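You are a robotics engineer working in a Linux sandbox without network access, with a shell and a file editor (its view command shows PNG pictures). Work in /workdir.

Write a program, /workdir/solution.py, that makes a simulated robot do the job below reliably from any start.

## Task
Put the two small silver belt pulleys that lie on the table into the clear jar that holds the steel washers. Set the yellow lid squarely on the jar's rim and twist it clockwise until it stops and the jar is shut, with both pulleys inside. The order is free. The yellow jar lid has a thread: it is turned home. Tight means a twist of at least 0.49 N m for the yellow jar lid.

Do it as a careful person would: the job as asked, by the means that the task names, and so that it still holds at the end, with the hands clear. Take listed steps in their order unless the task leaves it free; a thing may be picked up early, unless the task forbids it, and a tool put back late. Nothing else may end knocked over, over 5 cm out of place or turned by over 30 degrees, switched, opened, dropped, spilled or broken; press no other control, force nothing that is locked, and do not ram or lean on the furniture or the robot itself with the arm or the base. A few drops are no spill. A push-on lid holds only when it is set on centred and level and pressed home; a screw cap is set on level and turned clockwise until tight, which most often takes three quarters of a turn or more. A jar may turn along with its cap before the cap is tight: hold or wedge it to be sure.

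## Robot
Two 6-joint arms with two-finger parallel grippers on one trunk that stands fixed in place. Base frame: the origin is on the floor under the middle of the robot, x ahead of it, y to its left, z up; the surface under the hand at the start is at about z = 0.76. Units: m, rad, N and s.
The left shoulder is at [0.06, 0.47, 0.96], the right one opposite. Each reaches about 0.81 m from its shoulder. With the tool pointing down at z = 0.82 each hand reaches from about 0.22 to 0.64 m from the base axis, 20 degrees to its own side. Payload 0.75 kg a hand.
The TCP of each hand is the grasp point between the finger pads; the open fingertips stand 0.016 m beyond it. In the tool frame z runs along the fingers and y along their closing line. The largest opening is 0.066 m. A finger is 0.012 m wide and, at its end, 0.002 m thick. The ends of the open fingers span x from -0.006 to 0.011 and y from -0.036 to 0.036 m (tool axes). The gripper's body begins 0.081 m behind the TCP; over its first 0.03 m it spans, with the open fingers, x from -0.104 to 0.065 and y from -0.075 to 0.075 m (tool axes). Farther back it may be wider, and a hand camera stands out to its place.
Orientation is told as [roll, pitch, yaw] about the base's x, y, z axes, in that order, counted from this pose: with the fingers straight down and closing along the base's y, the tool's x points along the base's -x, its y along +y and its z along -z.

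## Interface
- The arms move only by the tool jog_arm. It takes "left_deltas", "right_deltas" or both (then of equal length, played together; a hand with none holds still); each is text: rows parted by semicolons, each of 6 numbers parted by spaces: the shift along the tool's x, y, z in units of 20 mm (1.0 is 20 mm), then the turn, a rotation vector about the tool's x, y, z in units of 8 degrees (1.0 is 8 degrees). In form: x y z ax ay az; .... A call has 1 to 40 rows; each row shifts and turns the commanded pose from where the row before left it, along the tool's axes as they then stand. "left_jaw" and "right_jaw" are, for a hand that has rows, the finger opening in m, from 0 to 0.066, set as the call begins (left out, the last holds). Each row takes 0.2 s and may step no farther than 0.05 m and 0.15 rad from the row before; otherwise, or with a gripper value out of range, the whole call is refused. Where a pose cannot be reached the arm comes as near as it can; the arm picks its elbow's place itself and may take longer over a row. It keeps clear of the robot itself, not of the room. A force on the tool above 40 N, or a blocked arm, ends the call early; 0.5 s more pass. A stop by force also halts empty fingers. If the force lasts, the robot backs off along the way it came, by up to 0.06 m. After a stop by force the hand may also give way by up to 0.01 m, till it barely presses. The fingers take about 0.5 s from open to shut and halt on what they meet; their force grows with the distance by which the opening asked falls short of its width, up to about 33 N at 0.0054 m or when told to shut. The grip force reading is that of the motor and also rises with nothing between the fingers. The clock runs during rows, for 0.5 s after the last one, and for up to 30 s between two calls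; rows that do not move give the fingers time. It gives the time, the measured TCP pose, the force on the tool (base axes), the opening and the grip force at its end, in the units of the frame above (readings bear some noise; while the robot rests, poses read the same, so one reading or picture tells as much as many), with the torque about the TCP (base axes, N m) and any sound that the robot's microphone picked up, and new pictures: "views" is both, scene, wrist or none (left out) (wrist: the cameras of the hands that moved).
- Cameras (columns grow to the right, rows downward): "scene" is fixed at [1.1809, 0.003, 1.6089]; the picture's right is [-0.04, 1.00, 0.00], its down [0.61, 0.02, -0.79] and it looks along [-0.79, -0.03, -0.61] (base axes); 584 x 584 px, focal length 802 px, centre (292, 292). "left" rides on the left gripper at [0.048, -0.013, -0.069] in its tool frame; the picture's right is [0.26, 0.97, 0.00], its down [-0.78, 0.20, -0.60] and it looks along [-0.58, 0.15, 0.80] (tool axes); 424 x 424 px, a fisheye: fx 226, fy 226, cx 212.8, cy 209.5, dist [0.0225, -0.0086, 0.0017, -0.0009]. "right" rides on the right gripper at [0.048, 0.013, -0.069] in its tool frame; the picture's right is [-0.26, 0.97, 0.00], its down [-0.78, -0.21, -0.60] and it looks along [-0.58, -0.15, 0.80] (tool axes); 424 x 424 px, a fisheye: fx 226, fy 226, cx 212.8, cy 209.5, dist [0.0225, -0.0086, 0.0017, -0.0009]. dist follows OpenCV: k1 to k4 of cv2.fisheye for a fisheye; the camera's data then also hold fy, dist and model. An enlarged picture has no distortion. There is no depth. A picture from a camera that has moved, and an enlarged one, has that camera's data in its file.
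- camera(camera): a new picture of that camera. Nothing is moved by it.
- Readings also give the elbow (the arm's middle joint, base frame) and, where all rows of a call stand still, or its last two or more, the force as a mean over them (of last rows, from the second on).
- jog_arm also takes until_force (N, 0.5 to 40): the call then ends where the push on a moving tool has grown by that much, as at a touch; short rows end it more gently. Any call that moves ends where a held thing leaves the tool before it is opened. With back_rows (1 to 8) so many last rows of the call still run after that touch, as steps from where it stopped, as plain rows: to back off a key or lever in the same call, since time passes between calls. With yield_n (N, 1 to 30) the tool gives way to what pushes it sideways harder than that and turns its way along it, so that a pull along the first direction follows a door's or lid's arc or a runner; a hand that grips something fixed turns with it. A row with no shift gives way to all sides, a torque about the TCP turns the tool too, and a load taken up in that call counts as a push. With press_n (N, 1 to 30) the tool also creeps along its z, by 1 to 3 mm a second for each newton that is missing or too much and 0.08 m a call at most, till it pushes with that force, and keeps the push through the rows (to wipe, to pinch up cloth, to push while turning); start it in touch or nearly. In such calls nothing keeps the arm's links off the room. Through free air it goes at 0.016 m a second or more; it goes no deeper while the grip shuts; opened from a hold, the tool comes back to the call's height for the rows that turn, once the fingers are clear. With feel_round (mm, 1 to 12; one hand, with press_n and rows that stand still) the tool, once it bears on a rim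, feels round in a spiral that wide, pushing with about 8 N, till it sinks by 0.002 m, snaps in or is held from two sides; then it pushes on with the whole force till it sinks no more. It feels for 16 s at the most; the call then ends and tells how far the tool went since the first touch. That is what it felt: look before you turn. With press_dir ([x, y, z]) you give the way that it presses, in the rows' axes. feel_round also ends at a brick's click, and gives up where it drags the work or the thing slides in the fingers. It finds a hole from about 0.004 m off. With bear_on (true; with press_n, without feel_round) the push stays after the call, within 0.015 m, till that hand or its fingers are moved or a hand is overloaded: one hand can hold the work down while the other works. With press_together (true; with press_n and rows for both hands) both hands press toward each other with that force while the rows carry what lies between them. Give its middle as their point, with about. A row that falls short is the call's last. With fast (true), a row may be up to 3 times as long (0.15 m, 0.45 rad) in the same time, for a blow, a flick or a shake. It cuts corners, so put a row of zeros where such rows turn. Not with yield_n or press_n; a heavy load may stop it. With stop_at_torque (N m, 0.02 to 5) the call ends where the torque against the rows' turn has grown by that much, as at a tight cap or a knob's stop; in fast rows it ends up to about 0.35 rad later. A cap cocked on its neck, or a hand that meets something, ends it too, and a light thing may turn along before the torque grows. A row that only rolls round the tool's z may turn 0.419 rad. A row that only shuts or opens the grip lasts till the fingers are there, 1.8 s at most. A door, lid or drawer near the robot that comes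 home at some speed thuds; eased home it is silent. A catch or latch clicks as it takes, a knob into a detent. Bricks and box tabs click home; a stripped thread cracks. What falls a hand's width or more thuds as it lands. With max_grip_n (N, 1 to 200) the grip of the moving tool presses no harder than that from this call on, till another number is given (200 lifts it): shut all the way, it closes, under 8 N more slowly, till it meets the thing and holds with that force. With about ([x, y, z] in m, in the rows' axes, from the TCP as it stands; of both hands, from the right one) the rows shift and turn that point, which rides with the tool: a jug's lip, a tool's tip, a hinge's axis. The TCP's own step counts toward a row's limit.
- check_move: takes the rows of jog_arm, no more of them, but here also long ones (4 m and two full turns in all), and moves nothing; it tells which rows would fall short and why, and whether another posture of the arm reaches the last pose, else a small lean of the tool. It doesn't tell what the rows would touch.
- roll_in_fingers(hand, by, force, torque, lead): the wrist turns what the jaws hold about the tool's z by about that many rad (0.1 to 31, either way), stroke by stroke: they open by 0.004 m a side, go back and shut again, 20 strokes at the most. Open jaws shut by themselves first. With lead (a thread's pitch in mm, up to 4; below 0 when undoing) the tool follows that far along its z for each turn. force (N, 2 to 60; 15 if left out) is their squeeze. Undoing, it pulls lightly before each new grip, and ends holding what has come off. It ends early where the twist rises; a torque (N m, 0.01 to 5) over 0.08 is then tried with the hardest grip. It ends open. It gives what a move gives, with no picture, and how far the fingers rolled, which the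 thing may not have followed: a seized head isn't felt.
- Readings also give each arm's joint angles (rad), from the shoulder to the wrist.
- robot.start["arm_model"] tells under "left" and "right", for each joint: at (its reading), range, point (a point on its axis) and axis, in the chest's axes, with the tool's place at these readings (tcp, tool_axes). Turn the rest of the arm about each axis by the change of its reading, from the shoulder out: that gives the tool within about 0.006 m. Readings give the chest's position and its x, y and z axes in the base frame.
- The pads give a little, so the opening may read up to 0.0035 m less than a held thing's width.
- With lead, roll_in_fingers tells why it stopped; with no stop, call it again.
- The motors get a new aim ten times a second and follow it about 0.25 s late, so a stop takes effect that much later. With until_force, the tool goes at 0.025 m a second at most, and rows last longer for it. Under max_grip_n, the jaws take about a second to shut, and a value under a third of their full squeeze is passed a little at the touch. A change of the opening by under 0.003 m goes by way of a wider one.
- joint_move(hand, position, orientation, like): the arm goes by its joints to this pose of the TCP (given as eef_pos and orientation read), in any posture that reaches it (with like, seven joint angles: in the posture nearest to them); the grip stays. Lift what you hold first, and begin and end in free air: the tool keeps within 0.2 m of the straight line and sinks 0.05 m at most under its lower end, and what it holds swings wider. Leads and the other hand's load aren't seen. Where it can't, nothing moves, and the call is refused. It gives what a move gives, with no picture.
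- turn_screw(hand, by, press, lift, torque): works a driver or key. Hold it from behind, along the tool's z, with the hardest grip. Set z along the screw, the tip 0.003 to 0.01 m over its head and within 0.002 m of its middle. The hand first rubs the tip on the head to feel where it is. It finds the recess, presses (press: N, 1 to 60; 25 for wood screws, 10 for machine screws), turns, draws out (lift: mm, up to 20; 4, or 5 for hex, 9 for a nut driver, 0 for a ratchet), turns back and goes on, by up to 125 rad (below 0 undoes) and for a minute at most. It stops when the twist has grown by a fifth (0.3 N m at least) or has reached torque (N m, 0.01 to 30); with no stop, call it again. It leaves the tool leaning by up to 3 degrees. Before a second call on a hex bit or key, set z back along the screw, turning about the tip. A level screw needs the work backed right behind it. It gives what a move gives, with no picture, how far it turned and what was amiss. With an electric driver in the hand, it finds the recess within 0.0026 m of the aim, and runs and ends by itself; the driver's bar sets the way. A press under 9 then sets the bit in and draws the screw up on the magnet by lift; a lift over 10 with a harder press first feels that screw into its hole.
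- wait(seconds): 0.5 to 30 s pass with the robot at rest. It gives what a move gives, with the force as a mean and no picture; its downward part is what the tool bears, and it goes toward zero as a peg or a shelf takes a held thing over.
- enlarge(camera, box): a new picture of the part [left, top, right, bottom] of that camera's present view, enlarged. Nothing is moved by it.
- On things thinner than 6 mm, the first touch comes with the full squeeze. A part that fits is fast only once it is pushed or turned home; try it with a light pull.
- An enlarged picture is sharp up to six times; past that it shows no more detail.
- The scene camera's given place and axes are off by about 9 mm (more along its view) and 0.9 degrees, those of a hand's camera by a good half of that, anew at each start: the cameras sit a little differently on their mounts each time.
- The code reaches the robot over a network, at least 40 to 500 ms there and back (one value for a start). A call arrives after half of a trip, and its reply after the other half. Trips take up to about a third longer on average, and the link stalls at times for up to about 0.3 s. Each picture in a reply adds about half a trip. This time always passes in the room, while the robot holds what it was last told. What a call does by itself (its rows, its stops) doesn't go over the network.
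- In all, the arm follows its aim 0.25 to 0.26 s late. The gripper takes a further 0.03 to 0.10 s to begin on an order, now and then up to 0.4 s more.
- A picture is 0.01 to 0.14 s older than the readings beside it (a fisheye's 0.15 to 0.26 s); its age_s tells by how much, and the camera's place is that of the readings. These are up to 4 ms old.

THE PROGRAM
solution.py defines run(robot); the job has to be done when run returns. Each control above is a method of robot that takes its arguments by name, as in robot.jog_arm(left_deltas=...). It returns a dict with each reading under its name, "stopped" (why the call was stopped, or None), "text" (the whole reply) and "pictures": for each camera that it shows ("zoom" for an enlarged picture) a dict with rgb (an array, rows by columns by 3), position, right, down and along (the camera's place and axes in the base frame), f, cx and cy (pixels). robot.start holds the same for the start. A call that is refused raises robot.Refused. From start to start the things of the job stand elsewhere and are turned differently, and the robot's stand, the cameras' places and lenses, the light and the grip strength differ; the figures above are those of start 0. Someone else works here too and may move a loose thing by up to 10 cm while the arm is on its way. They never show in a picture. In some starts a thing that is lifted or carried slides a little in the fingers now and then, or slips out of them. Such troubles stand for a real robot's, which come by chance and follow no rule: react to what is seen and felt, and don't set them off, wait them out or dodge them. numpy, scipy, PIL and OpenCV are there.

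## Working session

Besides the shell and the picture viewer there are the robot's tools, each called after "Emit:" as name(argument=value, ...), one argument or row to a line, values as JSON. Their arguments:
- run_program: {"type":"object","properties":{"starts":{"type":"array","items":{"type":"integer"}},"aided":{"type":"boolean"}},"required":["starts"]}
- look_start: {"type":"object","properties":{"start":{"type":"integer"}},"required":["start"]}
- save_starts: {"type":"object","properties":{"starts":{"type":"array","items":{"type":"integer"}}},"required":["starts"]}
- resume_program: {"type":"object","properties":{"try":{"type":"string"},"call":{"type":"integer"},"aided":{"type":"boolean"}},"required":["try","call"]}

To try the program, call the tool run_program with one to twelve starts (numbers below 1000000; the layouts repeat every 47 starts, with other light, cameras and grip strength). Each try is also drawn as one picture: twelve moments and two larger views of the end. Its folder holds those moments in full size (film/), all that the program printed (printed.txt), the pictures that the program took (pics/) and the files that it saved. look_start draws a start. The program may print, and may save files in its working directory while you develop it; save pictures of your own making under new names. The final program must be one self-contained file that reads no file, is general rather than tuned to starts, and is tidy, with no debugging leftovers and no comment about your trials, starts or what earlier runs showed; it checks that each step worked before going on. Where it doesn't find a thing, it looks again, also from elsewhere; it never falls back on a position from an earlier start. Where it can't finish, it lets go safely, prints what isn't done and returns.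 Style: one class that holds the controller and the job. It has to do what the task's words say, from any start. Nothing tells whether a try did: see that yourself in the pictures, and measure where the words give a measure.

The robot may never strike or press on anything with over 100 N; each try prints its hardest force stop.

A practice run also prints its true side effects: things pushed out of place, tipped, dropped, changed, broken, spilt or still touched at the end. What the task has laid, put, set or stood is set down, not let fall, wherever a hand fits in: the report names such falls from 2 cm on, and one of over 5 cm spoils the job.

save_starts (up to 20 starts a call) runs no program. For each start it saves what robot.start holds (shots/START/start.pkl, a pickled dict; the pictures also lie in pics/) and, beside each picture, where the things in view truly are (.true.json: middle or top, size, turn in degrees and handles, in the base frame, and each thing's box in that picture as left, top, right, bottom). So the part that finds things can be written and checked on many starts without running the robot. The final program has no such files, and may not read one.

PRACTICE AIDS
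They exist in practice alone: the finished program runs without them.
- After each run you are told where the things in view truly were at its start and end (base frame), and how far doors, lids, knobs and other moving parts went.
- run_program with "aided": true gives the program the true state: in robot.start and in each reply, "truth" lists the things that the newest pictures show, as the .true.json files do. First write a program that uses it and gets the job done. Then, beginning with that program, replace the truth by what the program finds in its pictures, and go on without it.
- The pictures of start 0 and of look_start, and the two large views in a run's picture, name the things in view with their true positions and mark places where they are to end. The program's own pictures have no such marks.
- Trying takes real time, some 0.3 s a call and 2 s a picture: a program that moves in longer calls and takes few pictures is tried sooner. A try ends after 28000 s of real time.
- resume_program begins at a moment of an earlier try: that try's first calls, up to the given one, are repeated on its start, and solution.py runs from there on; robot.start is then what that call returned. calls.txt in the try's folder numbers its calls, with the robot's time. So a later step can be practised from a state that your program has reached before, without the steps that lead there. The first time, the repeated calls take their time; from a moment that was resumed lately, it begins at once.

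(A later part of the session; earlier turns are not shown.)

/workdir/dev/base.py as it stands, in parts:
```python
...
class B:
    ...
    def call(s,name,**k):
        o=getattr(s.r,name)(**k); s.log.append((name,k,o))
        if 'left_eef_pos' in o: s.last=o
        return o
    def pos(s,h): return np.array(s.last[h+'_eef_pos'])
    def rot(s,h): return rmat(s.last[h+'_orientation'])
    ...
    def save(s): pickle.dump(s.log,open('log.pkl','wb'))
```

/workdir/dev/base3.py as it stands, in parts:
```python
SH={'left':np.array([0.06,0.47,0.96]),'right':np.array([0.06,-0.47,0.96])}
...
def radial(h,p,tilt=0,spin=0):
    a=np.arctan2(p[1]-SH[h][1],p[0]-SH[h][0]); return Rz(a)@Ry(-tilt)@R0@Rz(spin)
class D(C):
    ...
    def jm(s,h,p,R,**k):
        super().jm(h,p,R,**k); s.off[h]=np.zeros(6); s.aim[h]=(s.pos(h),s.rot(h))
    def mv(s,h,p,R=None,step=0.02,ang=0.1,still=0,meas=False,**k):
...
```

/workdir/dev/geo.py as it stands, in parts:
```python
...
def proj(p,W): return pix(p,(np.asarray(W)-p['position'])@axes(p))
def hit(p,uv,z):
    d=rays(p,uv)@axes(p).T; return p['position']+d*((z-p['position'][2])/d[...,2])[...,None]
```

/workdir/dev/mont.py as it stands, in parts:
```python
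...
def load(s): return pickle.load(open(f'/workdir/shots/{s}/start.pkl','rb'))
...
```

```bash
cd /workdir && cat dev/geo.py dev/fing.py dev/mont.py dev/m2.py dev/tab.py dev/kin.py; cat solution.py | tail -80
```

```text
import numpy as np
def axes(p): 
    M=np.array([p['right'],p['down'],p['along']],float).T; u,_,v=np.linalg.svd(M); return u@v
def rays(p,uv):
    uv=np.asarray(uv,float); x=(uv[...,0]-p['cx'])/p['f']; y=(uv[...,1]-p['cy'])/p.get('fy',p['f'])
    if p.get('model')=='fisheye':
        r=np.hypot(x,y)+1e-12; t=r.copy(); k=p['dist']
        for i in range(8): t=r/(1+k[0]*t**2+k[1]*t**4+k[2]*t**6+k[3]*t**8)
        return np.stack([x/r*np.sin(t),y/r*np.sin(t),np.cos(t)],-1)
    d=np.stack([x,y,np.ones_like(x)],-1); return d/np.linalg.norm(d,axis=-1,keepdims=True)
def pix(p,X):
    X=np.asarray(X,float)
    if p.get('model')=='fisheye':
        r=np.hypot(X[...,0],X[...,1])+1e-12; t=np.arctan2(r,X[...,2]); k=p['dist']; s=t*(1+k[0]*t**2+k[1]*t**4+k[2]*t**6+k[3]*t**8)/r
    else: s=1/X[...,2]
    return np.stack([p['cx']+p['f']*s*X[...,0],p['cy']+p.get('fy',p['f'])*s*X[...,1]],-1)
def proj(p,W): return pix(p,(np.asarray(W)-p['position'])@axes(p))
def hit(p,uv,z):
    d=rays(p,uv)@axes(p).T; return p['position']+d*((z-p['position'][2])/d[...,2])[...,None]
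from base import *; from geo import *; from mont import load
from scipy.optimize import least_squares
from scipy.ndimage import map_coordinates, gaussian_filter1d
np.set_printoptions(precision=2,suppress=True,linewidth=200)
NOM={}
for h in ('left','right'):
    ps=[];Rs=[]
    for s in range(60):
        d=load(s);p=d['pictures'][h];R=rmat(d[h+'_orientation']);ps.append(R.T@(p['position']-d[h+'_eef_pos']));Rs.append(R.T@axes(p))
    NOM[h]=(np.mean(ps,0),Rot.from_matrix(Rs).mean().as_matrix())
def edge_search(img,uv,n,w,sign=0):
    t=np.arange(-w,w+.01,.25); P=uv[:,None]+t[None,:,None]*n[:,None]
    V=cv2.remap(img.astype(np.float32),P[...,0].astype(np.float32),P[...,1].astype(np.float32),cv2.INTER_CUBIC,borderMode=cv2.BORDER_REPLICATE)
    G=np.linalg.norm(gaussian_filter1d(V,3,axis=1,order=1),axis=2)*4
    i=G.argmax(1); return P[np.arange(len(i)),i],G.max(1),(i>0)&(i<len(t)-1)
SEG=[(0,1,0.04,0.7,14),(2,3,0.2,0.8,5),(3,4,0.04,0.9,16)]
def pts(M,o):
    A=[];D=[]
    for sg in (-1,1):
        for a,b,t0,t1,n in SEG:
            t=np.linspace(t0,t1,n)[:,None]; A.append((M[a]+t*(M[b]-M[a])+[0,o/2,0])*[1,sg,1]); D.append(np.tile((M[b]-M[a])*[1,sg,1],(n,1)))
    return np.vstack(A),np.vstack(D)
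def cam(h,m): return NOM[h][0]+m[:3],Rot.from_rotvec(m[3:]).as_matrix()@NOM[h][1]
def prj(p,h,m,M,o):
    c,R=cam(h,m); A,D=pts(M,o); u=pix(p,(A-c)@R); t=pix(p,(A+D*.01-c)@R)-u; t/=np.linalg.norm(t,axis=1)[:,None]; return u,t[:,::-1]*[1,-1]
if __name__=='__main__':
    print({h:(v[0].tolist(),v[1].round(4).tolist()) for h,v in NOM.items()})
    runs=[('012_start3','right'),('012_start7','left'),('012_start4','right')]
    obs=[]
    for i,(r,h) in enumerate(runs):
        for n,k,o in pickle.load(open(f'../runs/{r}/log.pkl','rb'))[2:]:
            if n=='jog_arm':
                op=k[h+'_jaw']; R=rmat(o[h+'_orientation']); p=o['pictures'][h]; print(h,R.T@(p['position']-o[h+'_eef_pos'])*1000,Rot.from_matrix(R.T@axes(p)@NOM[h][1].T).as_rotvec()*1000)
            if op>0.01: obs.append((i,h,op,list(o['pictures'].values())[0]))
    p=obs[0][3]; c,R=NOM['right']
    lab=[((146,192),(300,155)),((50,272),(430,187)),((148,192),(297,156)),((155,208),(298,174)),((137,378),(381,360))]
    def f(x):
        M=x[:15].reshape(5,3); r=[]
        for P,l in zip(M,lab):
            for sg,u in zip((-1,1),l): r+=list(pix(p,((P+[0,.033,0])*[1,sg,1]-c-x[15:])@R)-np.array(u)*424/440)
        return np.r_[r,(M[2]-[.006,0,.016])*1000,M[3,1]*1000,M[4,1]*1000,(M[0]-M[2]-[0,.002,0])*1000,x[15:]*30,(M[1,1]-.025)*100]
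    x=least_squares(f,np.r_[.006,.002,.016,.012,.03,-.03,.006,0,.016,-.006,0,.016,-.015,0,-.06,0,0,0]).x; print(x*1000)
    M=x[:15].reshape(5,3); ms=np.zeros((3,6)); ms[0,:3]=x[15:]
    for i in (1,2):
        _,h,op,p=[o for o in obs if o[0]==i][0]; g=cv2.GaussianBlur(p['rgb'].astype(np.float32).mean(2),(0,0),1.5); gy,gx=np.gradient(g); best=-1
        for d in np.mgrid[-9:10,-9:10,-9:10].reshape(3,-1).T*.0012:
            u,n=prj(p,h,np.r_[d,0,0,0],M,op); u=np.clip(u.round().astype(int),0,423); s=np.sqrt(np.abs(gx[u[:,1],u[:,0]]*n[:,0]+gy[u[:,1],u[:,0]]*n[:,1])).sum()
            if s>best: best=s; ms[i,:3]=d
    print(ms*1000)
    for w in (8,6,4,3,2,2):
        E=[]
        for i,h,op,p in obs:
            u,n=prj(p,h,ms[i],M,op); e,g,ok=edge_search(p['rgb'],u,n,w); ok&=(g>5)&(u>4).all(1)&(u<419).all(1); E.append((e,ok))
        def f(x,rep=False):
            M=x[:15].reshape(5,3); ms=x[15:33].reshape(3,6); r=[]
            for (i,h,op,p),(e,ok) in zip(obs,E):
                u,n=prj(p,h,ms[i],M,op); u=u+(x[33:35] if 'model' in p else x[35:37]); r.append(((e-u)*n).sum(1)[ok])
                if rep: print(i,op,'model' in p,ok.sum(),r[-1].std().round(2))
            return np.r_[np.concatenate(r),(ms[:,:3]/.003).ravel()*.3,(ms[:,3:]/.005).ravel()*.3,(M[0]-M[2])[[0,2]]*3000,(M[1,2]+.03)*3000,(M[4,2]+.06)*3000,x[33:]*.3]
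        x=least_squares(f,np.r_[M.ravel(),ms.ravel(),0,0,0,0],loss='soft_l1',f_scale=.5,x_scale=np.r_[np.ones(33)*.001,1,1,1,1]).x; M=x[:15].reshape(5,3); ms=x[15:33].reshape(3,6)
    f(x,True); print(M*1000,ms*1000,x[33:],sep='\n'); np.save('M.npy',M)
    ims=[]
    for i,h,op,p in obs[:12]:
        im=p['rgb'][...,::-1].copy()
        for u in prj(p,h,ms[i],M,op)[0]:
            if abs(u).max()<1000: cv2.circle(im,tuple(u.round().astype(int).tolist()),1,(0,0,255),-1)
        ims.append(im)
    from m2 import mont; mont(ims,n=4,S=424)
import pickle,sys,numpy as np,cv2
def load(s): return pickle.load(open(f'/workdir/shots/{s}/start.pkl','rb'))
if __name__=='__main__':
    cam=sys.argv[1]; ss=[int(a) for a in sys.argv[3:]]
    ims=[]
    for s in ss:
        im=load(s)['pictures'][cam]['rgb'].copy()
        if cam=='scene': im=im[250:].copy()
        cv2.putText(im,str(s),(5,20),0,0.7,(0,255,0),2); ims.append(im)
    n=3 if cam=='scene' else 4
    while len(ims)%n: ims.append(ims[0]*0)
    cv2.imwrite(sys.argv[2],np.vstack([np.hstack(ims[i:i+n]) for i in range(0,len(ims),n)])[...,::-1])
import sys,cv2,numpy as np,os
def mont(files,out='/workdir/dev/m.png',n=3,S=584):
    ims=[]
    for f in files:
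        im=cv2.imread(f) if isinstance(f,str) else f
        im=cv2.resize(im,(S,S),interpolation=cv2.INTER_CUBIC if im.shape[0]<S else cv2.INTER_AREA)
        if isinstance(f,str): cv2.putText(im,os.path.basename(f),(5,18),0,0.55,(0,255,0),1)
        ims.append(im)
    while len(ims)%n: ims.append(ims[0]*0)
    cv2.imwrite(out,np.vstack([np.hstack(ims[i:i+n]) for i in range(0,len(ims),n)]))
if __name__=='__main__': mont(sys.argv[3:],n=int(sys.argv[1]),S=int(sys.argv[2]))
import pickle,json,numpy as np,glob
from mont import load
def truth(s):
    out=[]
    for c in ('scene','right','left'):
        for t in json.load(open(f'/workdir/shots/{s}/pics/000_{c}.true.json'))['things']:
            if not any(o['name']==t['name'] and o.get('centre')==t.get('centre') for o in out): out.append(t)
    return out
if __name__=='__main__':
  names={}
  for s in range(60):
    d=load(s); T=truth(s)
    g=lambda n:[(t['centre'],t['tilt']) for t in T if t['name']==n]
    print(s,'J',g('washer jar'),'L',g('yellow jar lid'),'P',[p[0] for p in g('belt pulley')],len(g('steel washer')),'cam',d['pictures']['scene']['position'].round(2),round(d['pictures']['scene']['f']))
    for t in T: names.setdefault(t['name'],[]).append(tuple(t.get('size',[])))
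  for n,v in names.items(): print(n,len(v),set(v))
from base import *
class Kin:
    def __init__(s,start,h):
        m=start['arm_model'][h]; s.idx=[0,1,3,4,5,6]
        s.at=np.array(m['at'])[s.idx]; s.pt=np.array(m['point'])[s.idx]+[0,0,0.96]; s.ax=np.array(m['axis'])[s.idx]
        s.ax/=np.linalg.norm(s.ax,axis=1)[:,None]
        s.p=np.array(m['tcp'])+[0,0,0.96]; s.R=Rot.from_matrix(np.array(m['tool_axes']).T).as_matrix()
    def fk(s,q,jac=False):
        R=np.eye(3);t=np.zeros(3);A=[];P=[]
        for a,p,d in zip(s.ax,s.pt,q-s.at):
            A.append(R@a);P.append(R@p+t)
            r=Rot.from_rotvec(a*d).as_matrix(); t=t+R@(p-r@p); R=R@r
        p=R@s.p+t
        if jac: return p,R@s.R,np.array([np.r_[np.cross(a,p-c),a] for a,c in zip(A,P)]).T
        return p,R@s.R
    def ik(s,p,R,q):
        q=q.copy()
        for i in range(20):
            a,b,J=s.fk(q,True); e=np.r_[p-a,Rot.from_matrix(R@b.T).as_rotvec()]
            q+=np.linalg.solve(J,e)
            if np.abs(e).max()<1e-7:break
        return q
def parse(t): return np.array([[float(v) for v in r.split()] for r in t.split(';')])
if __name__=='__main__':
    import sys
    np.set_printoptions(precision=1,suppress=True,linewidth=200)
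    log=pickle.load(open(sys.argv[1],'rb')); h=sys.argv[2]; st=log[0][2]; K=Kin(st,h)
    p=np.array(st[h+'_eef_pos']);R=rmat(st[h+'_orientation'])
    for i,(n,k,o) in enumerate(log):
        if h+'_deltas' in k and n=='jog_arm':
            for r in parse(k[h+'_deltas']):
                p=p+R@r[:3]*.02; R=R@Rot.from_rotvec(np.radians(8*r[3:])).as_matrix()
        if n=='joint_move' and k['hand']==h: p=np.array(k['position']);R=rmat(k['orientation'])
        if h+'_eef_pos' in o:
            q=np.array(o[h+'_joint angles'])[K.idx]; qc=K.ik(p,R,q)
            qm=K.ik(np.array(o[h+'_eef_pos']),rmat(o[h+'_orientation']),q)
            J=K.fk(q,True)[2]; tau=J.T@np.r_[o[h+'_wrist_force'],o[h+'_wrist_torque']]
            print(i,o['time'],'perr',(o[h+'_eef_pos']-p)*1000,'q',q*1000,'qerr',(q-qc)*1000,'tau',np.round(tau,2).tolist(), 'fk',(K.fk(q)[0]-o[h+'_eef_pos'])*1000)
        m=start['arm_model'][h]; s.idx=[0,1,3,4,5,6]
        s.at=np.array(m['at'])[s.idx]; s.pt=np.array(m['point'])[s.idx]+[0,0,0.96]; s.ax=np.array(m['axis'])[s.idx]
        s.ax/=np.linalg.norm(s.ax,axis=1)[:,None]
        s.p=np.array(m['tcp'])+[0,0,0.96]; s.R=Rot.from_matrix(np.array(m['tool_axes']).T).as_matrix()
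    def fk(s,q,jac=False):
        R=np.eye(3);t=np.zeros(3);A=[];P=[]
        for a,p,d in zip(s.ax,s.pt,q-s.at):
            A.append(R@a);P.append(R@p+t)
            r=Rot.from_rotvec(a*d).as_matrix(); t=t+R@(p-r@p); R=R@r
        p=R@s.p+t
        if jac: return p,R@s.R,np.array([np.r_[np.cross(a,p-c),a] for a,c in zip(A,P)]).T
        return p,R@s.R
    def ik(s,p,R,q):
        q=q.copy()
        for i in range(40):
            a,b,J=s.fk(q,True); e=np.r_[p-a,Rot.from_matrix(R@b.T).as_rotvec()]
            d=np.linalg.solve(J.T@J+1e-6*np.eye(6),J.T@e); q+=d*min(1,0.4/max(1e-9,np.abs(d).max()))
            if np.abs(e).max()<1e-7:break
        return q
class C(B):
    def __init__(s,robot):
        super().__init__(robot)
        s.K={h:Kin(robot.start,h) for h in ('left','right')}
        s.cmd={h:(s.pos(h),s.rot(h)) for h in s.K}
    def q(s,h): return np.array(s.last[h+'_joint angles'])[[0,1,3,4,5,6]]
    def jm(s,h,p,R,**k):
        s.call('joint_move',hand=h,position=[float(v) for v in p],orientation=[float(v) for v in rpy(R)],**k); s.cmd[h]=(np.array(p,float),R); s.show(h,'jm')
    def rows(s,h,p,R,step=0.03,ang=0.14):
        p0,Rc=s.cmd[h]; s.cmd[h]=(np.array(p,float),R)
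        rv=Rot.from_matrix(Rc.T@R).as_rotvec(); d=np.array(p)-p0
        n=int(max(1,np.ceil(np.linalg.norm(d)/step),np.ceil(np.linalg.norm(rv)/ang)))
        out=[]
        for i in range(n):
            out.append(np.r_[Rc.T@d/n/0.02,np.degrees(rv/n)/8]); Rc=Rc@Rot.from_rotvec(rv/n).as_matrix()
        return out
SH={'left':np.array([0.06,0.47,0.96]),'right':np.array([0.06,-0.47,0.96])}
def Rz(a): return Rot.from_rotvec([0,0,a]).as_matrix()
def Ry(a): return Rot.from_rotvec([0,a,0]).as_matrix()
def radial(h,p,tilt=0,spin=0):
    a=np.arctan2(p[1]-SH[h][1],p[0]-SH[h][0]); return Rz(a)@Ry(-tilt)@R0@Rz(spin)
class D(C):
    def __init__(s,robot):
        super().__init__(robot); s.off={h:np.zeros(6) for h in s.K}; s.aim=dict(s.cmd)
    def jm(s,h,p,R,**k):
        super().jm(h,p,R,**k); s.off[h]=np.zeros(6); s.aim[h]=(s.pos(h),s.rot(h))
    def mv(s,h,p,R=None,step=0.02,ang=0.1,still=0,meas=False,**k):
        K=s.K[h]; p0,Ra=(s.pos(h),s.rot(h)) if meas else s.aim[h]; p=np.array(p,float)
        if R is None: R=s.aim[h][1]
        rv=Rot.from_matrix(Ra.T@R).as_rotvec(); n=int(max(1,np.ceil(np.linalg.norm(p-p0)/step),np.ceil(np.linalg.norm(rv)/ang)))
        q=K.ik(p0,Ra,s.q(h)); held=s.q(h); rows=[]; off=s.off[h].copy()
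        for i in range(1,n+1):
            pi=p0+(p-p0)*i/n; q=K.ik(pi,Ra@Rot.from_rotvec(rv*i/n).as_matrix(),q)
            r=np.linalg.norm((pi-SH[h])[:2])
            hi=np.array([.003,-.002,.002,.003,.004,.003]); lo=np.array([-.003,-(.006+.077*r),-.015,-.003,-.004,-.003])
            up=q>held+0.001; dn=q<held-0.001
            off=np.where(up,hi,np.where(dn,lo,off)); held=np.where(up|dn,q,held)
            rows+=s.rows(h,*K.fk(q+off),step=0.049,ang=0.149)
        s.off[h]=off; s.aim[h]=(p,R)
        rows+=[np.zeros(6)]*still
        while len(rows)>40: s.jog(h,rows[:40]); rows=rows[40:]
        o=s.jog(h,rows,**k); s.show(h,'mv err %s'%np.round((s.pos(h)-p)*1000,1)); s.extra(o); return o
    def extra(s,o):
        t=[l for l in o['text'].split('\n') if not l.startswith(('time','left_','right_','chest')) and 'joints allow' not in l]
        if t: print('    ##',t)
    def tr(s,names=('yellow jar lid','washer jar','belt pulley')):
        o=s.call('camera',camera='scene'); T={}
        for t in o['truth']:
            if t['name'] in names: T.setdefault(t['name'],[]).append(t); print('      ',t['name'],t['centre'],'yaw',t['yaw'],'tilt',t['tilt'])
        return T
def run(robot):
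    b=D(robot); Z=np.zeros(6)
    try:
        T=robot.start['truth']; J=np.array([t['centre'] for t in T if t['name']=='washer jar'][0])
        h='right' if J[1]>0 else 'left'; sg=1 if h=='left' else -1
        b.jm(h,[0.42,sg*0.55,0.9],Rz(sg*0.6)@R0)
        for o in (0.066,0.035,0.004):
            b.jog(h,[Z]*5,jaw=o,views='wrist'); b.show(h)
            for box in ([110,100,315,305],[20,170,230,380],[195,150,405,360]):
                b.call('enlarge',camera=h,box=box)
    finally: b.save()
```

View /workdir/start0/pics/000_scene.png

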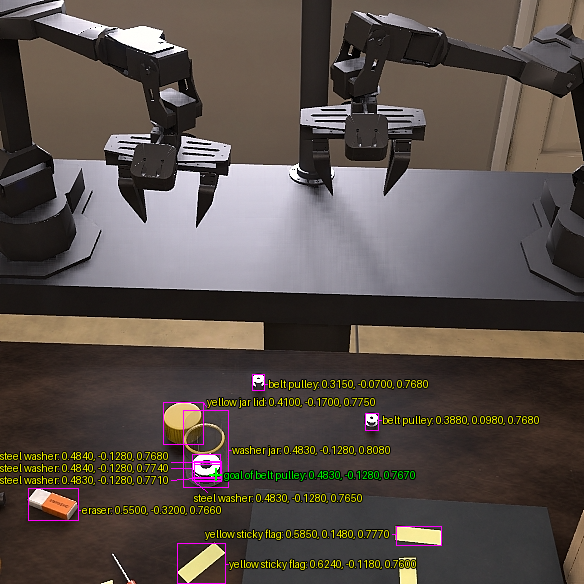

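```bash
cd /workdir && ls runs/*/ | head -120; cat runs/011_start0/printed.txt | cut -c1-260 | head -120
```

```text
runs/004_start4/:
pics

runs/005_start0/:
calls.txt
film
film.png
log.pkl
pics
printed.txt
solution.py

runs/006_start0/:
calls.txt
data.pkl
film
film.png
log.pkl
pics
printed.txt
solution.py

runs/006_start48/:
calls.txt
data.pkl
film
film.png
log.pkl
pics
printed.txt
solution.py

runs/007_start0/:
calls.txt
film
film.png
log.pkl
pics
printed.txt
solution.py

runs/008_start0/:
calls.txt
film
film.png
log.pkl
pics
printed.txt
solution.py

runs/009_start0/:
calls.txt
film
film.png
log.pkl
pics
printed.txt
solution.py

runs/010_start0/:
calls.txt
film
film.png
log.pkl
pics
printed.txt
solution.py

runs/011_start0/:
calls.txt
film
film.png
log.pkl
pics
printed.txt
solution.py

runs/012_start3/:
calls.txt
film
film.png
log.pkl
pics
printed.txt
solution.py

runs/012_start4/:
calls.txt
film
film.png
log.pkl
pics
printed.txt
solution.py

runs/012_start7/:
calls.txt
film
film.png
log.pkl
pics
printed.txt
solution.py
1  t 99.5 [0.477, -0.1217, 0.8741] [0.045, 0.031, 1.686] F [-6.6, -6.2, -9.2] T [0.22, -0.26, 0.05] o 0.0512 33.1 None
       washer jar [0.479, -0.127, 0.831] yaw -80.0 tilt 3
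       yellow jar lid [0.48, -0.126, 0.868] yaw 92.0 tilt 3
solution.py:80: UserWarning: Gimbal lock detected. Setting third angle to zero since it is not possible to uniquely determine all angles.
  super().jm(h,p,R,**k); s.off[h]=np.zeros(6); s.aim[h]=(s.pos(h),s.rot(h))
3 jm t 103.4 [0.4207, -0.0418, 0.8617] [-0.089, -1.541, -0.866] F [-4.8, 9.5, 8.1] T [0.35, 0.25, -0.03] o 0.0659 0.0 None
[ 0.958  0.829  1.731  0.003 -0.958  0.   ]
4 mv err [ 1.3 -1.   5.7] t 104.6 [0.4401, -0.0707, 0.8267] [-2.906, -1.561, 1.944] F [-7.9, 11.5, 10.9] T [0.05, 0.0, -0.03] o 0.0659 0.1 None
6 mv err [ 0.6 -0.6  5.9] t 106.4 [0.4595, -0.099, 0.8269] [-2.806, -1.56, 1.845] F [-9.5, 15.9, 13.1] T [0.25, 0.25, -0.1] o 0.0659 0.1 None
7 mv err [-4.2 -4.   5.7] t 108.0 [0.4748, -0.131, 0.8267] [-2.973, -1.561, 2.004] F [-13.8, 18.5, 14.0] T [0.4, 0.37, -0.15] o 0.0659 0.0 None
       washer jar [0.481, -0.127, 0.835] yaw -80.0 tilt 4
       yellow jar lid [0.482, -0.125, 0.872] yaw 92.0 tilt 4
9  t 109.7 [0.4728, -0.133, 0.827] [3.077, -1.558, 2.234] F [-5.5, 6.0, 8.9] T [0.01, 0.09, 0.06] o 0.0541 33.3 None
9  t 109.7 [0.4797, -0.1207, 0.8786] [0.032, 0.028, 1.688] F [4.0, 1.4, -8.1] T [0.24, -0.3, 0.04] o 0.0512 33.3 None
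       washer jar [0.483, -0.126, 0.836] yaw -79.0 tilt 3
       yellow jar lid [0.483, -0.124, 0.872] yaw 92.0 tilt 3
11  t 111.1 [0.4793, -0.1211, 0.8788] [0.033, 0.03, 1.674] F [3.4, 1.4, -6.2] T [-0.13, -0.13, 0.39] o 0.0512 32.8 None
11  t 111.1 [0.4723, -0.1335, 0.8273] [-2.971, -1.559, 1.996] F [-6.4, 4.3, 9.4] T [-0.03, 0.14, -0.24] o 0.0541 33.3 None
12  t 112.2 [0.4794, -0.1211, 0.8789] [0.031, 0.031, 1.646] F [2.6, -0.8, -8.8] T [0.04, -0.21, 0.43] o 0.0512 32.4 None
12  t 112.2 [0.4724, -0.1335, 0.8273] [-3.016, -1.559, 2.042] F [-5.5, 5.9, 9.0] T [0.01, 0.13, -0.31] o 0.0541 32.6 None
13  t 113.2 [0.4794, -0.1211, 0.8789] [0.031, 0.031, 1.618] F [4.8, 3.6, -6.1] T [-0.14, -0.03, 0.53] o 0.0512 32.7 None
13  t 113.2 [0.4724, -0.1335, 0.8273] [-3.068, -1.559, 2.092] F [-4.9, 5.1, 8.2] T [-0.07, 0.09, -0.37] o 0.0541 32.7 None
       washer jar [0.482, -0.127, 0.836] yaw -80.0 tilt 3
       yellow jar lid [0.483, -0.125, 0.873] yaw 88.0 tilt 3
15  t 114.5 [0.4794, -0.1211, 0.8789] [0.029, 0.033, 1.583] F [1.7, -0.1, -8.0] T [0.07, -0.22, 0.57] o 0.0512 32.3 None
15  t 114.5 [0.4725, -0.1335, 0.8273] [-3.119, -1.558, 2.143] F [-4.3, 3.6, 8.3] T [0.01, 0.18, -0.44] o 0.0541 32.9 None
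16  t 115.5 [0.4794, -0.1211, 0.8789] [0.03, 0.033, 1.555] F [5.6, 3.4, -6.6] T [-0.14, -0.1, 0.67] o 0.0512 32.8 None
16  t 115.5 [0.4725, -0.1335, 0.8274] [3.133, -1.559, 2.177] F [-4.1, 2.7, 8.3] T [-0.01, 0.14, -0.5] o 0.0541 32.7 None
17  t 116.5 [0.4783, -0.1211, 0.8791] [0.031, 0.037, 1.519] F [-20.1, -18.8, -14.0] T [0.53, -0.58, 0.58] o 0.0512 33.0 None
17  t 116.5 [0.472, -0.1341, 0.8276] [-3.018, -1.557, 2.042] F [-4.7, 2.5, 9.0] T [0.31, 0.39, -0.45] o 0.0539 32.8 None
       washer jar [0.481, -0.127, 0.836] yaw -81.0 tilt 3
       yellow jar lid [0.482, -0.125, 0.873] yaw 83.0 tilt 3
19  t 117.8 [0.4789, -0.12, 0.8791] [0.027, 0.033, 1.487] F [-7.9, -7.9, -11.4] T [0.51, -0.41, 0.66] o 0.0509 33.3 None
19  t 117.8 [0.473, -0.1333, 0.828] [-3.14, -1.557, 2.166] F [-3.3, 2.8, 8.2] T [0.08, 0.22, -0.53] o 0.054 32.0 None
20  t 118.9 [0.4782, -0.1204, 0.8796] [0.026, 0.037, 1.459] F [-11.7, -10.8, -11.0] T [0.1, -0.32, 0.79] o 0.0509 32.5 None
20  t 118.9 [0.4725, -0.134, 0.8281] [3.112, -1.557, 2.196] F [-3.3, 2.3, 7.7] T [0.06, 0.21, -0.6] o 0.054 32.4 None
21  t 119.9 [0.478, -0.1198, 0.8794] [0.028, 0.035, 1.421] F [2.0, 0.3, -8.2] T [-0.04, -0.15, 0.63] o 0.0509 32.5 None
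21  t 119.9 [0.4726, -0.134, 0.8281] [3.089, -1.555, 2.218] F [-3.2, 1.8, 7.9] T [0.04, 0.07, -0.59] o 0.0538 31.9 None
       washer jar [0.481, -0.126, 0.836] yaw -83.0 tilt 3
       yellow jar lid [0.481, -0.124, 0.873] yaw 78.0 tilt 3
23  t 121.2 [0.4777, -0.1194, 0.8794] [0.024, 0.039, 1.391] F [1.8, 0.2, -7.1] T [0.07, 0.16, 0.75] o 0.0509 32.2 None
23  t 121.2 [0.4726, -0.134, 0.8282] [3.077, -1.555, 2.231] F [-2.2, 1.3, 7.8] T [0.02, 0.1, -0.66] o 0.0537 31.3 None
24  t 122.2 [0.4774, -0.1191, 0.8797] [0.024, 0.038, 1.365] F [-2.5, -2.5, -8.0] T [-0.06, -0.13, 0.85] o 0.0509 32.8 None
24  t 122.2 [0.4726, -0.1341, 0.8281] [3.003, -1.555, 2.304] F [-2.7, 1.9, 8.1] T [-0.03, 0.15, -0.65] o 0.0537 30.5 None
25  t 123.5 [0.4774, -0.1182, 0.8783] [0.021, 0.035, 1.316] F [-6.4, -4.7, -11.7] T [0.34, -0.57, 0.7] o 0.0509 32.2 None
25  t 123.5 [0.4733, -0.1336, 0.827] [3.007, -1.558, 2.3] F [-3.2, 3.0, 8.2] T [0.37, 0.35, -0.63] o 0.0537 31.0 None
       washer jar [0.48, -0.125, 0.835] yaw -86.0 tilt 3
       yellow jar lid [0.48, -0.123, 0.872] yaw 73.0 tilt 3
27  t 124.7 [0.4763, -0.1186, 0.8789] [0.021, 0.042, 1.288] F [-11.3, -10.6, -12.6] T [0.31, -0.16, 0.7] o 0.0509 32.4 None
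27  t 124.7 [0.4721, -0.1343, 0.8276] [-3.121, -1.557, 2.145] F [-2.6, 0.6, 8.9] T [0.19, 0.29, -0.57] o 0.0537 31.2 None
28  t 125.8 [0.4755, -0.1171, 0.8789] [0.021, 0.04, 1.236] F [-19.3, -15.5, -14.2] T [0.34, -0.62, 0.55] o 0.0509 32.4 None
28  t 125.8 [0.4726, -0.134, 0.8278] [-3.126, -1.557, 2.154] F [-2.2, 1.9, 7.2] T [0.42, 0.38, -0.47] o 0.0532 29.7 None
29  t 126.8 [0.4753, -0.1167, 0.8791] [0.021, 0.04, 1.218] F [-2.8, -2.0, -7.7] T [0.13, 0.05, 0.74] o 0.0509 32.6 None
29  t 126.8 [0.4726, -0.1341, 0.828] [3.136, -1.557, 2.173] F [-1.7, 1.2, 8.1] T [0.07, 0.16, -0.64] o 0.0529 28.6 None
       washer jar [0.479, -0.123, 0.836] yaw -91.0 tilt 3
       yellow jar lid [0.479, -0.121, 0.872] yaw 67.0 tilt 3
31  t 128.1 [0.4748, -0.1158, 0.8792] [0.019, 0.04, 1.169] F [-3.4, -1.7, -8.1] T [0.16, 0.11, 0.52] o 0.0509 31.9 None
31  t 128.1 [0.4728, -0.1342, 0.8279] [3.127, -1.557, 2.183] F [-1.1, 0.8, 7.5] T [0.16, 0.12, -0.52] o 0.0527 26.4 None
32  t 129.1 [0.4749, -0.1156, 0.8793] [0.019, 0.04, 1.152] F [0.9, 1.5, -5.6] T [0.04, 0.15, 0.75] o 0.0509 32.0 None
32  t 129.1 [0.4729, -0.1342, 0.8279] [3.121, -1.555, 2.192] F [-0.8, 0.7, 6.7] T [0.05, 0.14, -0.63] o 0.0525 26.4 None
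33  t 130.2 [0.4748, -0.1155, 0.8793] [0.018, 0.04, 1.126] F [3.9, 5.6, -5.6] T [0.0, 0.17, 0.85] o 0.0509 32.4 None
33  t 130.2 [0.473, -0.1341, 0.8278] [3.081, -1.557, 2.23] F [-1.9, 0.3, 7.0] T [-0.04, 0.05, -0.76] o 0.0524 26.8 None
       washer jar [0.478, -0.121, 0.836] yaw -95.0 tilt 3
       yellow jar lid [0.478, -0.119, 0.872] yaw 63.0 tilt 3
35  t 131.4 [0.4748, -0.1155, 0.8793] [0.017, 0.04, 1.091] F [4.8, 5.2, -5.8] T [0.06, 0.2, 0.94] o 0.0509 31.9 None
35  t 131.4 [0.4731, -0.134, 0.8277] [2.969, -1.555, 2.34] F [0.0, -2.3, 8.0] T [0.33, 0.35, -0.78] o 0.0523 33.0 None
36  t 132.5 [0.4748, -0.1156, 0.8792] [0.015, 0.04, 1.065] F [4.8, 5.0, -6.0] T [0.09, 0.22, 1.0] o 0.0509 32.4 None
36  t 132.5 [0.4732, -0.1339, 0.8276] [2.957, -1.555, 2.351] F [0.0, -0.7, 7.3] T [0.27, 0.34, -0.82] o 0.0523 32.4 None
37  t 133.5 [0.4748, -0.1156, 0.8792] [0.014, 0.042, 1.032] F [5.0, 5.1, -5.7] T [0.06, 0.19, 1.01] o 0.0509 32.0 None
37  t 133.5 [0.4733, -0.1337, 0.8275] [2.95, -1.555, 2.36] F [0.3, -1.3, 7.5] T [0.24, 0.25, -0.87] o 0.0523 32.1 None
       washer jar [0.478, -0.121, 0.836] yaw -96.0 tilt 3
       yellow jar lid [0.478, -0.119, 0.872] yaw 59.0 tilt 3
39  t 134.8 [0.4745, -0.1152, 0.8791] [0.014, 0.042, 0.988] F [4.3, 5.1, -5.9] T [-0.06, 0.16, 0.9] o 0.0509 32.3 None
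39  t 134.8 [0.4734, -0.1335, 0.8276] [2.899, -1.555, 2.409] F [-0.1, -2.2, 6.8] T [0.24, 0.27, -0.76] o 0.0523 32.7 None
40  t 136.2 [0.4739, -0.1141, 0.8791] [0.014, 0.04, 0.944] F [15.5, 15.4, -1.8] T [-0.2, 0.29, 0.79] o 0.0509 32.1 None
40  t 136.2 [0.4734, -0.1335, 0.8275] [2.8, -1.555, 2.508] F [-0.3, -1.8, 7.8] T [0.29, 0.19, -0.64] o 0.0517 31.6 None
41  t 137.2 [0.4739, -0.1144, 0.8791] [0.011, 0.04, 0.918] F [-4.4, -2.5, -9.2] T [0.55, -0.06, 0.86] o 0.0509 31.8 None
41  t 137.2 [0.4734, -0.1335, 0.8275] [2.827, -1.555, 2.48] F [-5.2, 5.9, 9.1] T [-0.07, 0.03, -0.71] o 0.0521 31.6 None
       washer jar [0.478, -0.119, 0.835] yaw -102.0 tilt 3
       yellow jar lid [0.478, -0.118, 0.872] yaw 53.0 tilt 3
```

```bash
cd /workdir/dev && python3 tab.py | tail -22 | cut -c1-200; python3 - <<'E'
import json
print(json.dumps(json.load(open('/workdir/shots/0/pics/000_scene.true.json')))[:1500])
E
python3 m2.py 4 480 $(for s in 1 2 3 4 5 7 8 11 14 19 22 24; do echo ../shots/$s/pics/000_scene.png; done)
```

```text
55 J [([0.657, 0.515, 0.808], 0)] L [] P [[0.471, 0.725, 0.768], [0.397, 0.692, 0.768]] 0 cam [0.57 0.87 1.73] 802
56 J [([0.357, -0.087, 0.808], 0)] L [([0.41, -0.17, 0.775], 0)] P [[0.379, 0.04, 0.768], [0.434, 0.06, 0.768]] 4 cam [0.72 0.19 1.48] 682
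57 J [([0.327, -0.044, 0.808], 0)] L [([0.41, -0.17, 0.775], 0)] P [[0.333, 0.145, 0.768], [0.355, 0.182, 0.768]] 4 cam [0.64 0.51 1.33] 664
58 J [([0.481, 0.725, 0.808], 0)] L [] P [[0.346, 0.765, 0.768], [0.513, 0.601, 0.768]] 0 cam [0.86 0.88 1.7 ] 802
59 J [([0.475, -0.084, 0.808], 0)] L [([0.46, -0.17, 0.775], 0)] P [[0.541, 0.188, 0.768], [0.358, 0.172, 0.768]] 2 cam [0.55 0.43 1.6 ] 667
belt pulley 120 {(0.018, 0.018, 0.016)}
washer jar 60 {(0.058, 0.058, 0.096)}
yellow jar lid 42 {(0.053, 0.053, 0.03)}
steel washer 157 {(0.038, 0.038, 0.003)}
eraser 23 {(0.062, 0.022, 0.012)}
yellow sticky flag 71 {(0.059, 0.021, 0.0), (0.063, 0.02, 0.004), (0.056, 0.021, 0.0)}
black board 8 {(0.378, 0.312, 0.017)}
small screwdriver 10 {(0.014, 0.112, 0.014)}
white block 7 {()}
cardboard box lid 5 {()}
marker pen 5 {(0.135, 0.02, 0.018)}
cardboard box 1 {(0.071, 0.196, 0.113)}
flux remover bottle trigger 1 {()}
flux remover bottle 1 {(0.099, 0.052, 0.225)}
sponge 1 {()}
circuit board 2 {(0.08, 0.056, 0.014)}
sticky note pad 1 {(0.076, 0.076, 0.007)}
{"time_s": 0.0, "things": [{"name": "belt pulley", "centre": [0.388, 0.098, 0.768], "size": [0.018, 0.018, 0.016], "yaw": -167.0, "tilt": 0, "foot_top_z": [0.76, 0.776], "box": [365, 413, 378, 430]}, {"name": "washer jar", "centre": [0.483, -0.128, 0.808], "size": [0.058, 0.058, 0.096], "yaw": -8.0, "tilt": 0, "foot_top_z": [0.76, 0.856], "box": [183, 410, 228, 487]}, {"name": "belt pulley", "centre": [0.315, -0.07, 0.768], "size": [0.018, 0.018, 0.016], "yaw": 61.0, "tilt": 0, "foot_top_z": [0.76, 0.776], "box": [252, 374, 264, 390]}, {"name": "yellow jar lid", "centre": [0.41, -0.17, 0.775], "size": [0.053, 0.053, 0.03], "yaw": -90.0, "tilt": 0, "foot_top_z": [0.76, 0.79], "box": [163, 402, 203, 444]}, {"name": "steel washer", "centre":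 [0.484, -0.128, 0.774], "size": [0.038, 0.038, 0.003], "yaw": 52.0, "tilt": 0, "foot_top_z": [0.773, 0.776], "box": [192, 454, 220, 477]}, {"name": "steel washer", "centre": [0.483, -0.128, 0.771], "size": [0.038, 0.038, 0.003], "yaw": 32.0, "tilt": 0, "foot_top_z": [0.77, 0.773], "box": [194, 461, 221, 478]}, {"name": "steel washer", "centre": [0.484, -0.128, 0.768], "size": [0.038, 0.038, 0.003], "yaw": 12.0, "tilt": 0, "foot_top_z": [0.767, 0.77], "box": [192, 462, 221, 480]}, {"name": "steel washer", "centre": [0.483, -0.128, 0.765], "size": [0.038, 0.038, 0.003], "yaw": -8.0, "tilt": 0, "foot_top_z": [0.764, 0.767], "box": [194, 464, 221, 481]}, {"name": "eraser", "centre": [0.55, -0.32, 0.766], "size": [0.062, 0.022, 0.012], "yaw": -11
```

View /workdir/dev/m.png

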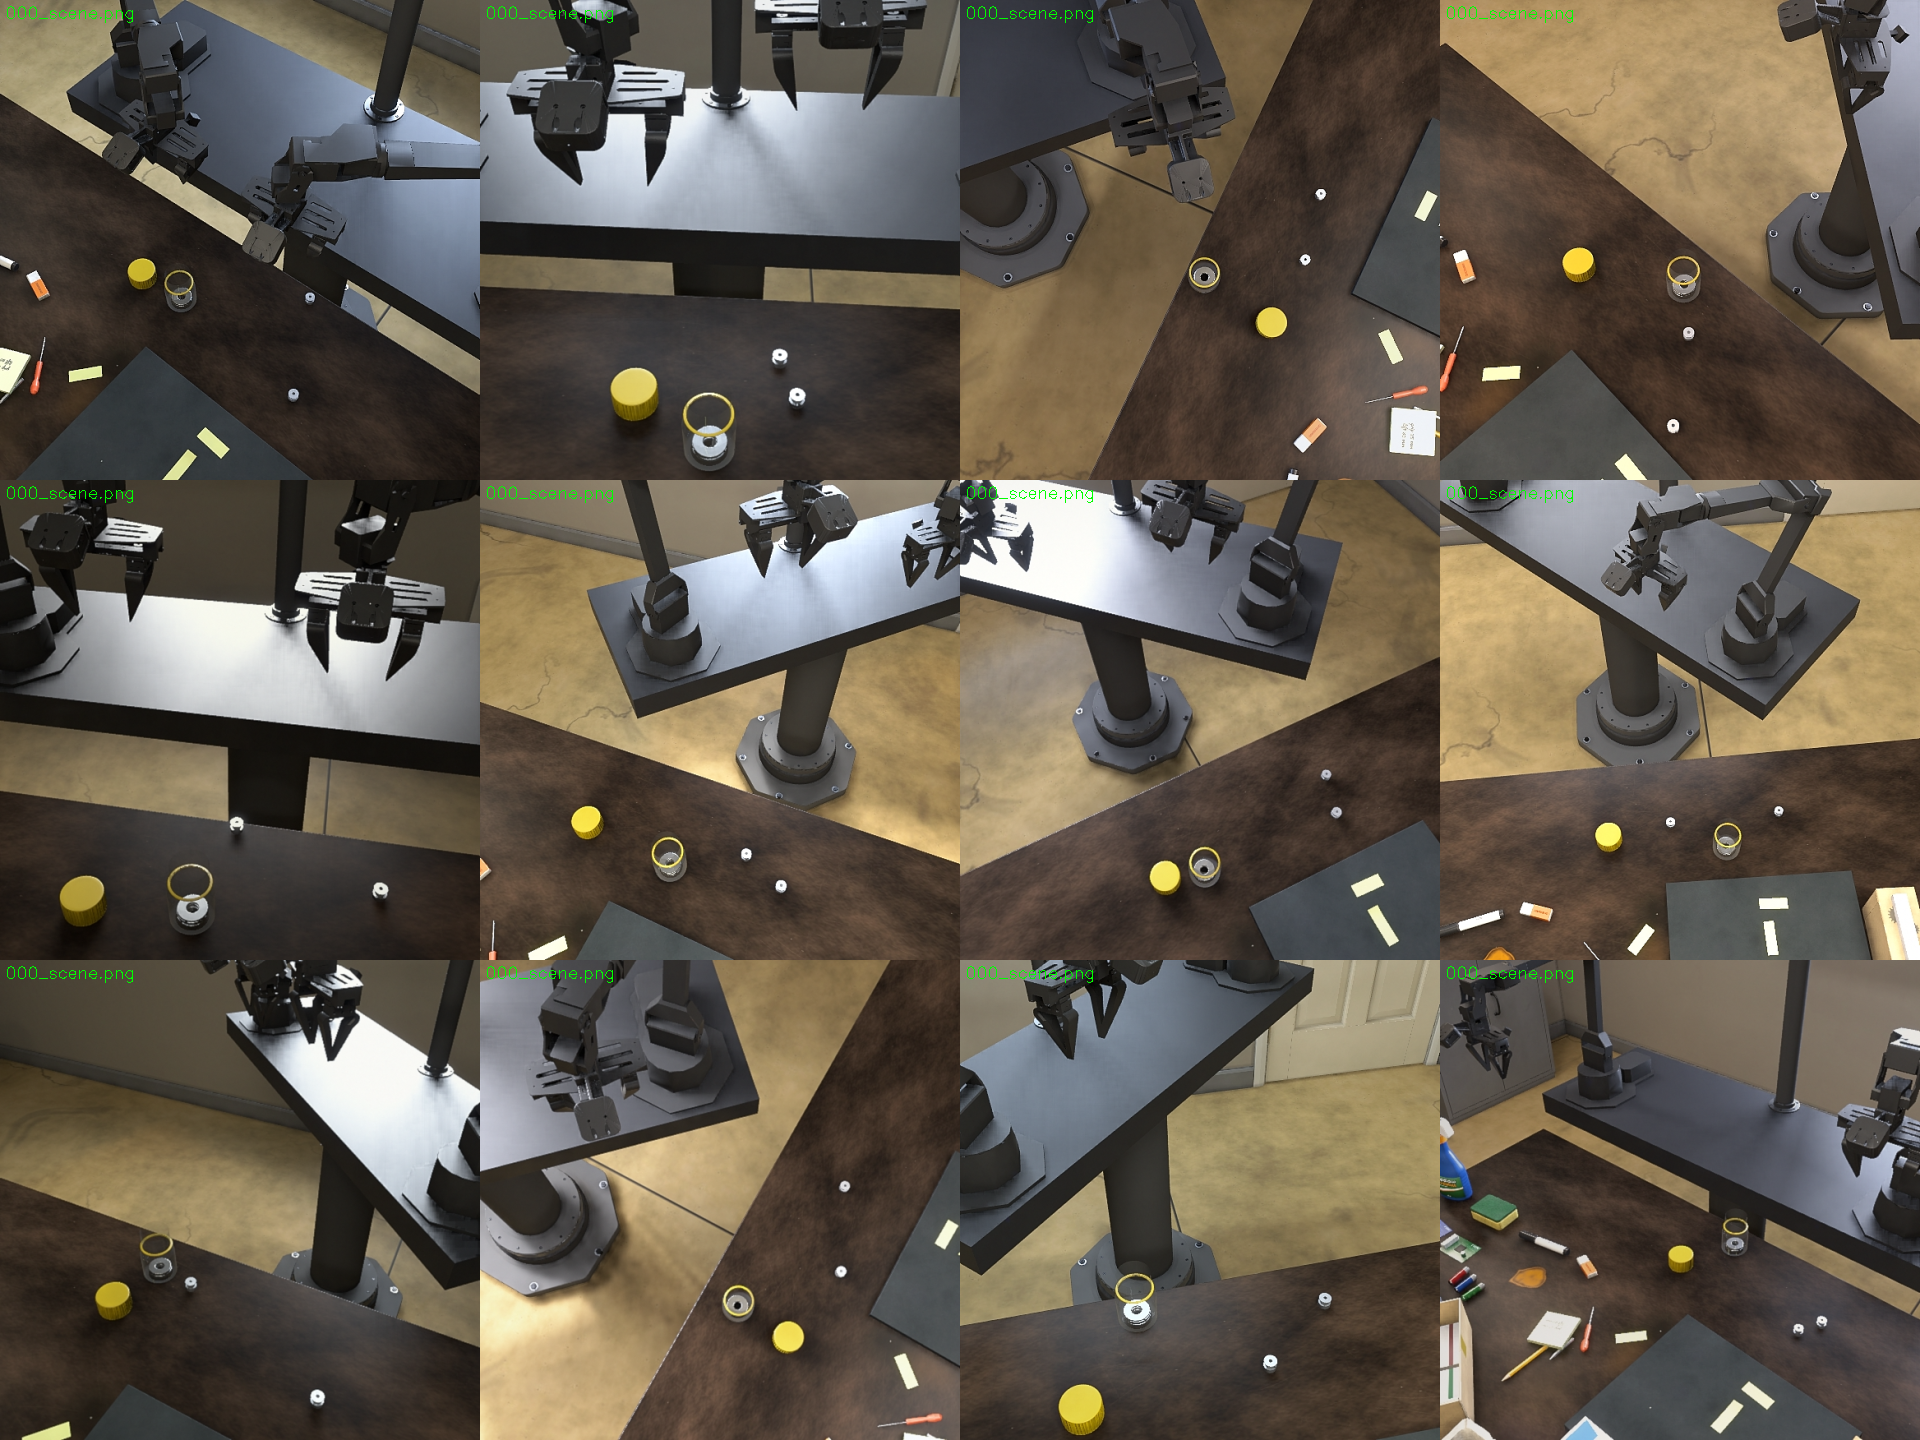

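```bash
cd /workdir && cat dev/base.py dev/base2.py dev/base3.py dev/geo.py > solution.py && cat >> solution.py <<'E'
def run(robot):
    b=D(robot); Z=np.zeros(6)
    try:
        T=robot.start['truth']; J=np.array([t['centre'] for t in T if t['name']=='washer jar'][0]); P=[np.array(t['centre']) for t in T if t['name']=='belt pulley']
        L=[np.array(t['centre']) for t in T if t['name']=='yellow jar lid']
        if not L:
            p=robot.start['pictures']['scene']; im=p['rgb'].astype(np.float32); y=np.minimum(im[...,0],im[...,1])-1.6*im[...,2]
            y=cv2.GaussianBlur(y,(0,0),6); v,u=np.unravel_index(y.argmax(),y.shape); L=[hit(p,np.array([u,v]),0.78)]
        L=L[0]; print(J,L,P)
        for h in ('left','right'):
            home=(b.pos(h),b.rot(h)); sg=1 if h=='left' else -1
            if min(np.linalg.norm((X-SH[h])[:2]) for X in [J,L]+P)>0.7: continue
            o='right' if h=='left' else 'left'
            if abs(J[1])<0.3:
                p=np.array([0.33,-sg*0.42,1.08]); b.jm(o,p,radial(o,p))
            for name,X in [('jar',J),('lid',L),('p',P[0]),('p',P[1])]:
                r=np.linalg.norm((X-SH[h])[:2])
                if r>0.7: continue
                t0=float(np.interp(r,[0.55,0.62,0.67,0.72],[0,.26,.52,.8]))
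                for z,tilt,spin in ((0.97,t0,0),(0.9,t0,0),(0.9,t0,1.5),(0.9,t0,-1.5),(0.9,t0+.35,0)):
                    if name=='p' and spin: continue
                    p=np.array([X[0],X[1],z]); R=radial(h,p,tilt,spin); p=p-R[:,2]*[1,1,0]*(z-0.8)
                    b.mv(h,p,R,step=0.04,ang=0.14,still=3,views='wrist'); pic=b.last['pictures'][h]
                    u=proj(pic,X); w=226*(0.06 if name=='jar' else 0.045 if name=='lid' else 0.03)/np.linalg.norm(X-pic['position'])+15
                    b.call('enlarge',camera=h,box=[int(np.clip(v,0,424)) for v in (u[0]-w,u[1]-w,u[0]+w,u[1]+w)]); b.log[-1][1]['what']=(name,X)
            b.mv(h,b.pos(h)+[0,0,0.1])
    finally: b.save()
E
```

```text
(no output)
```

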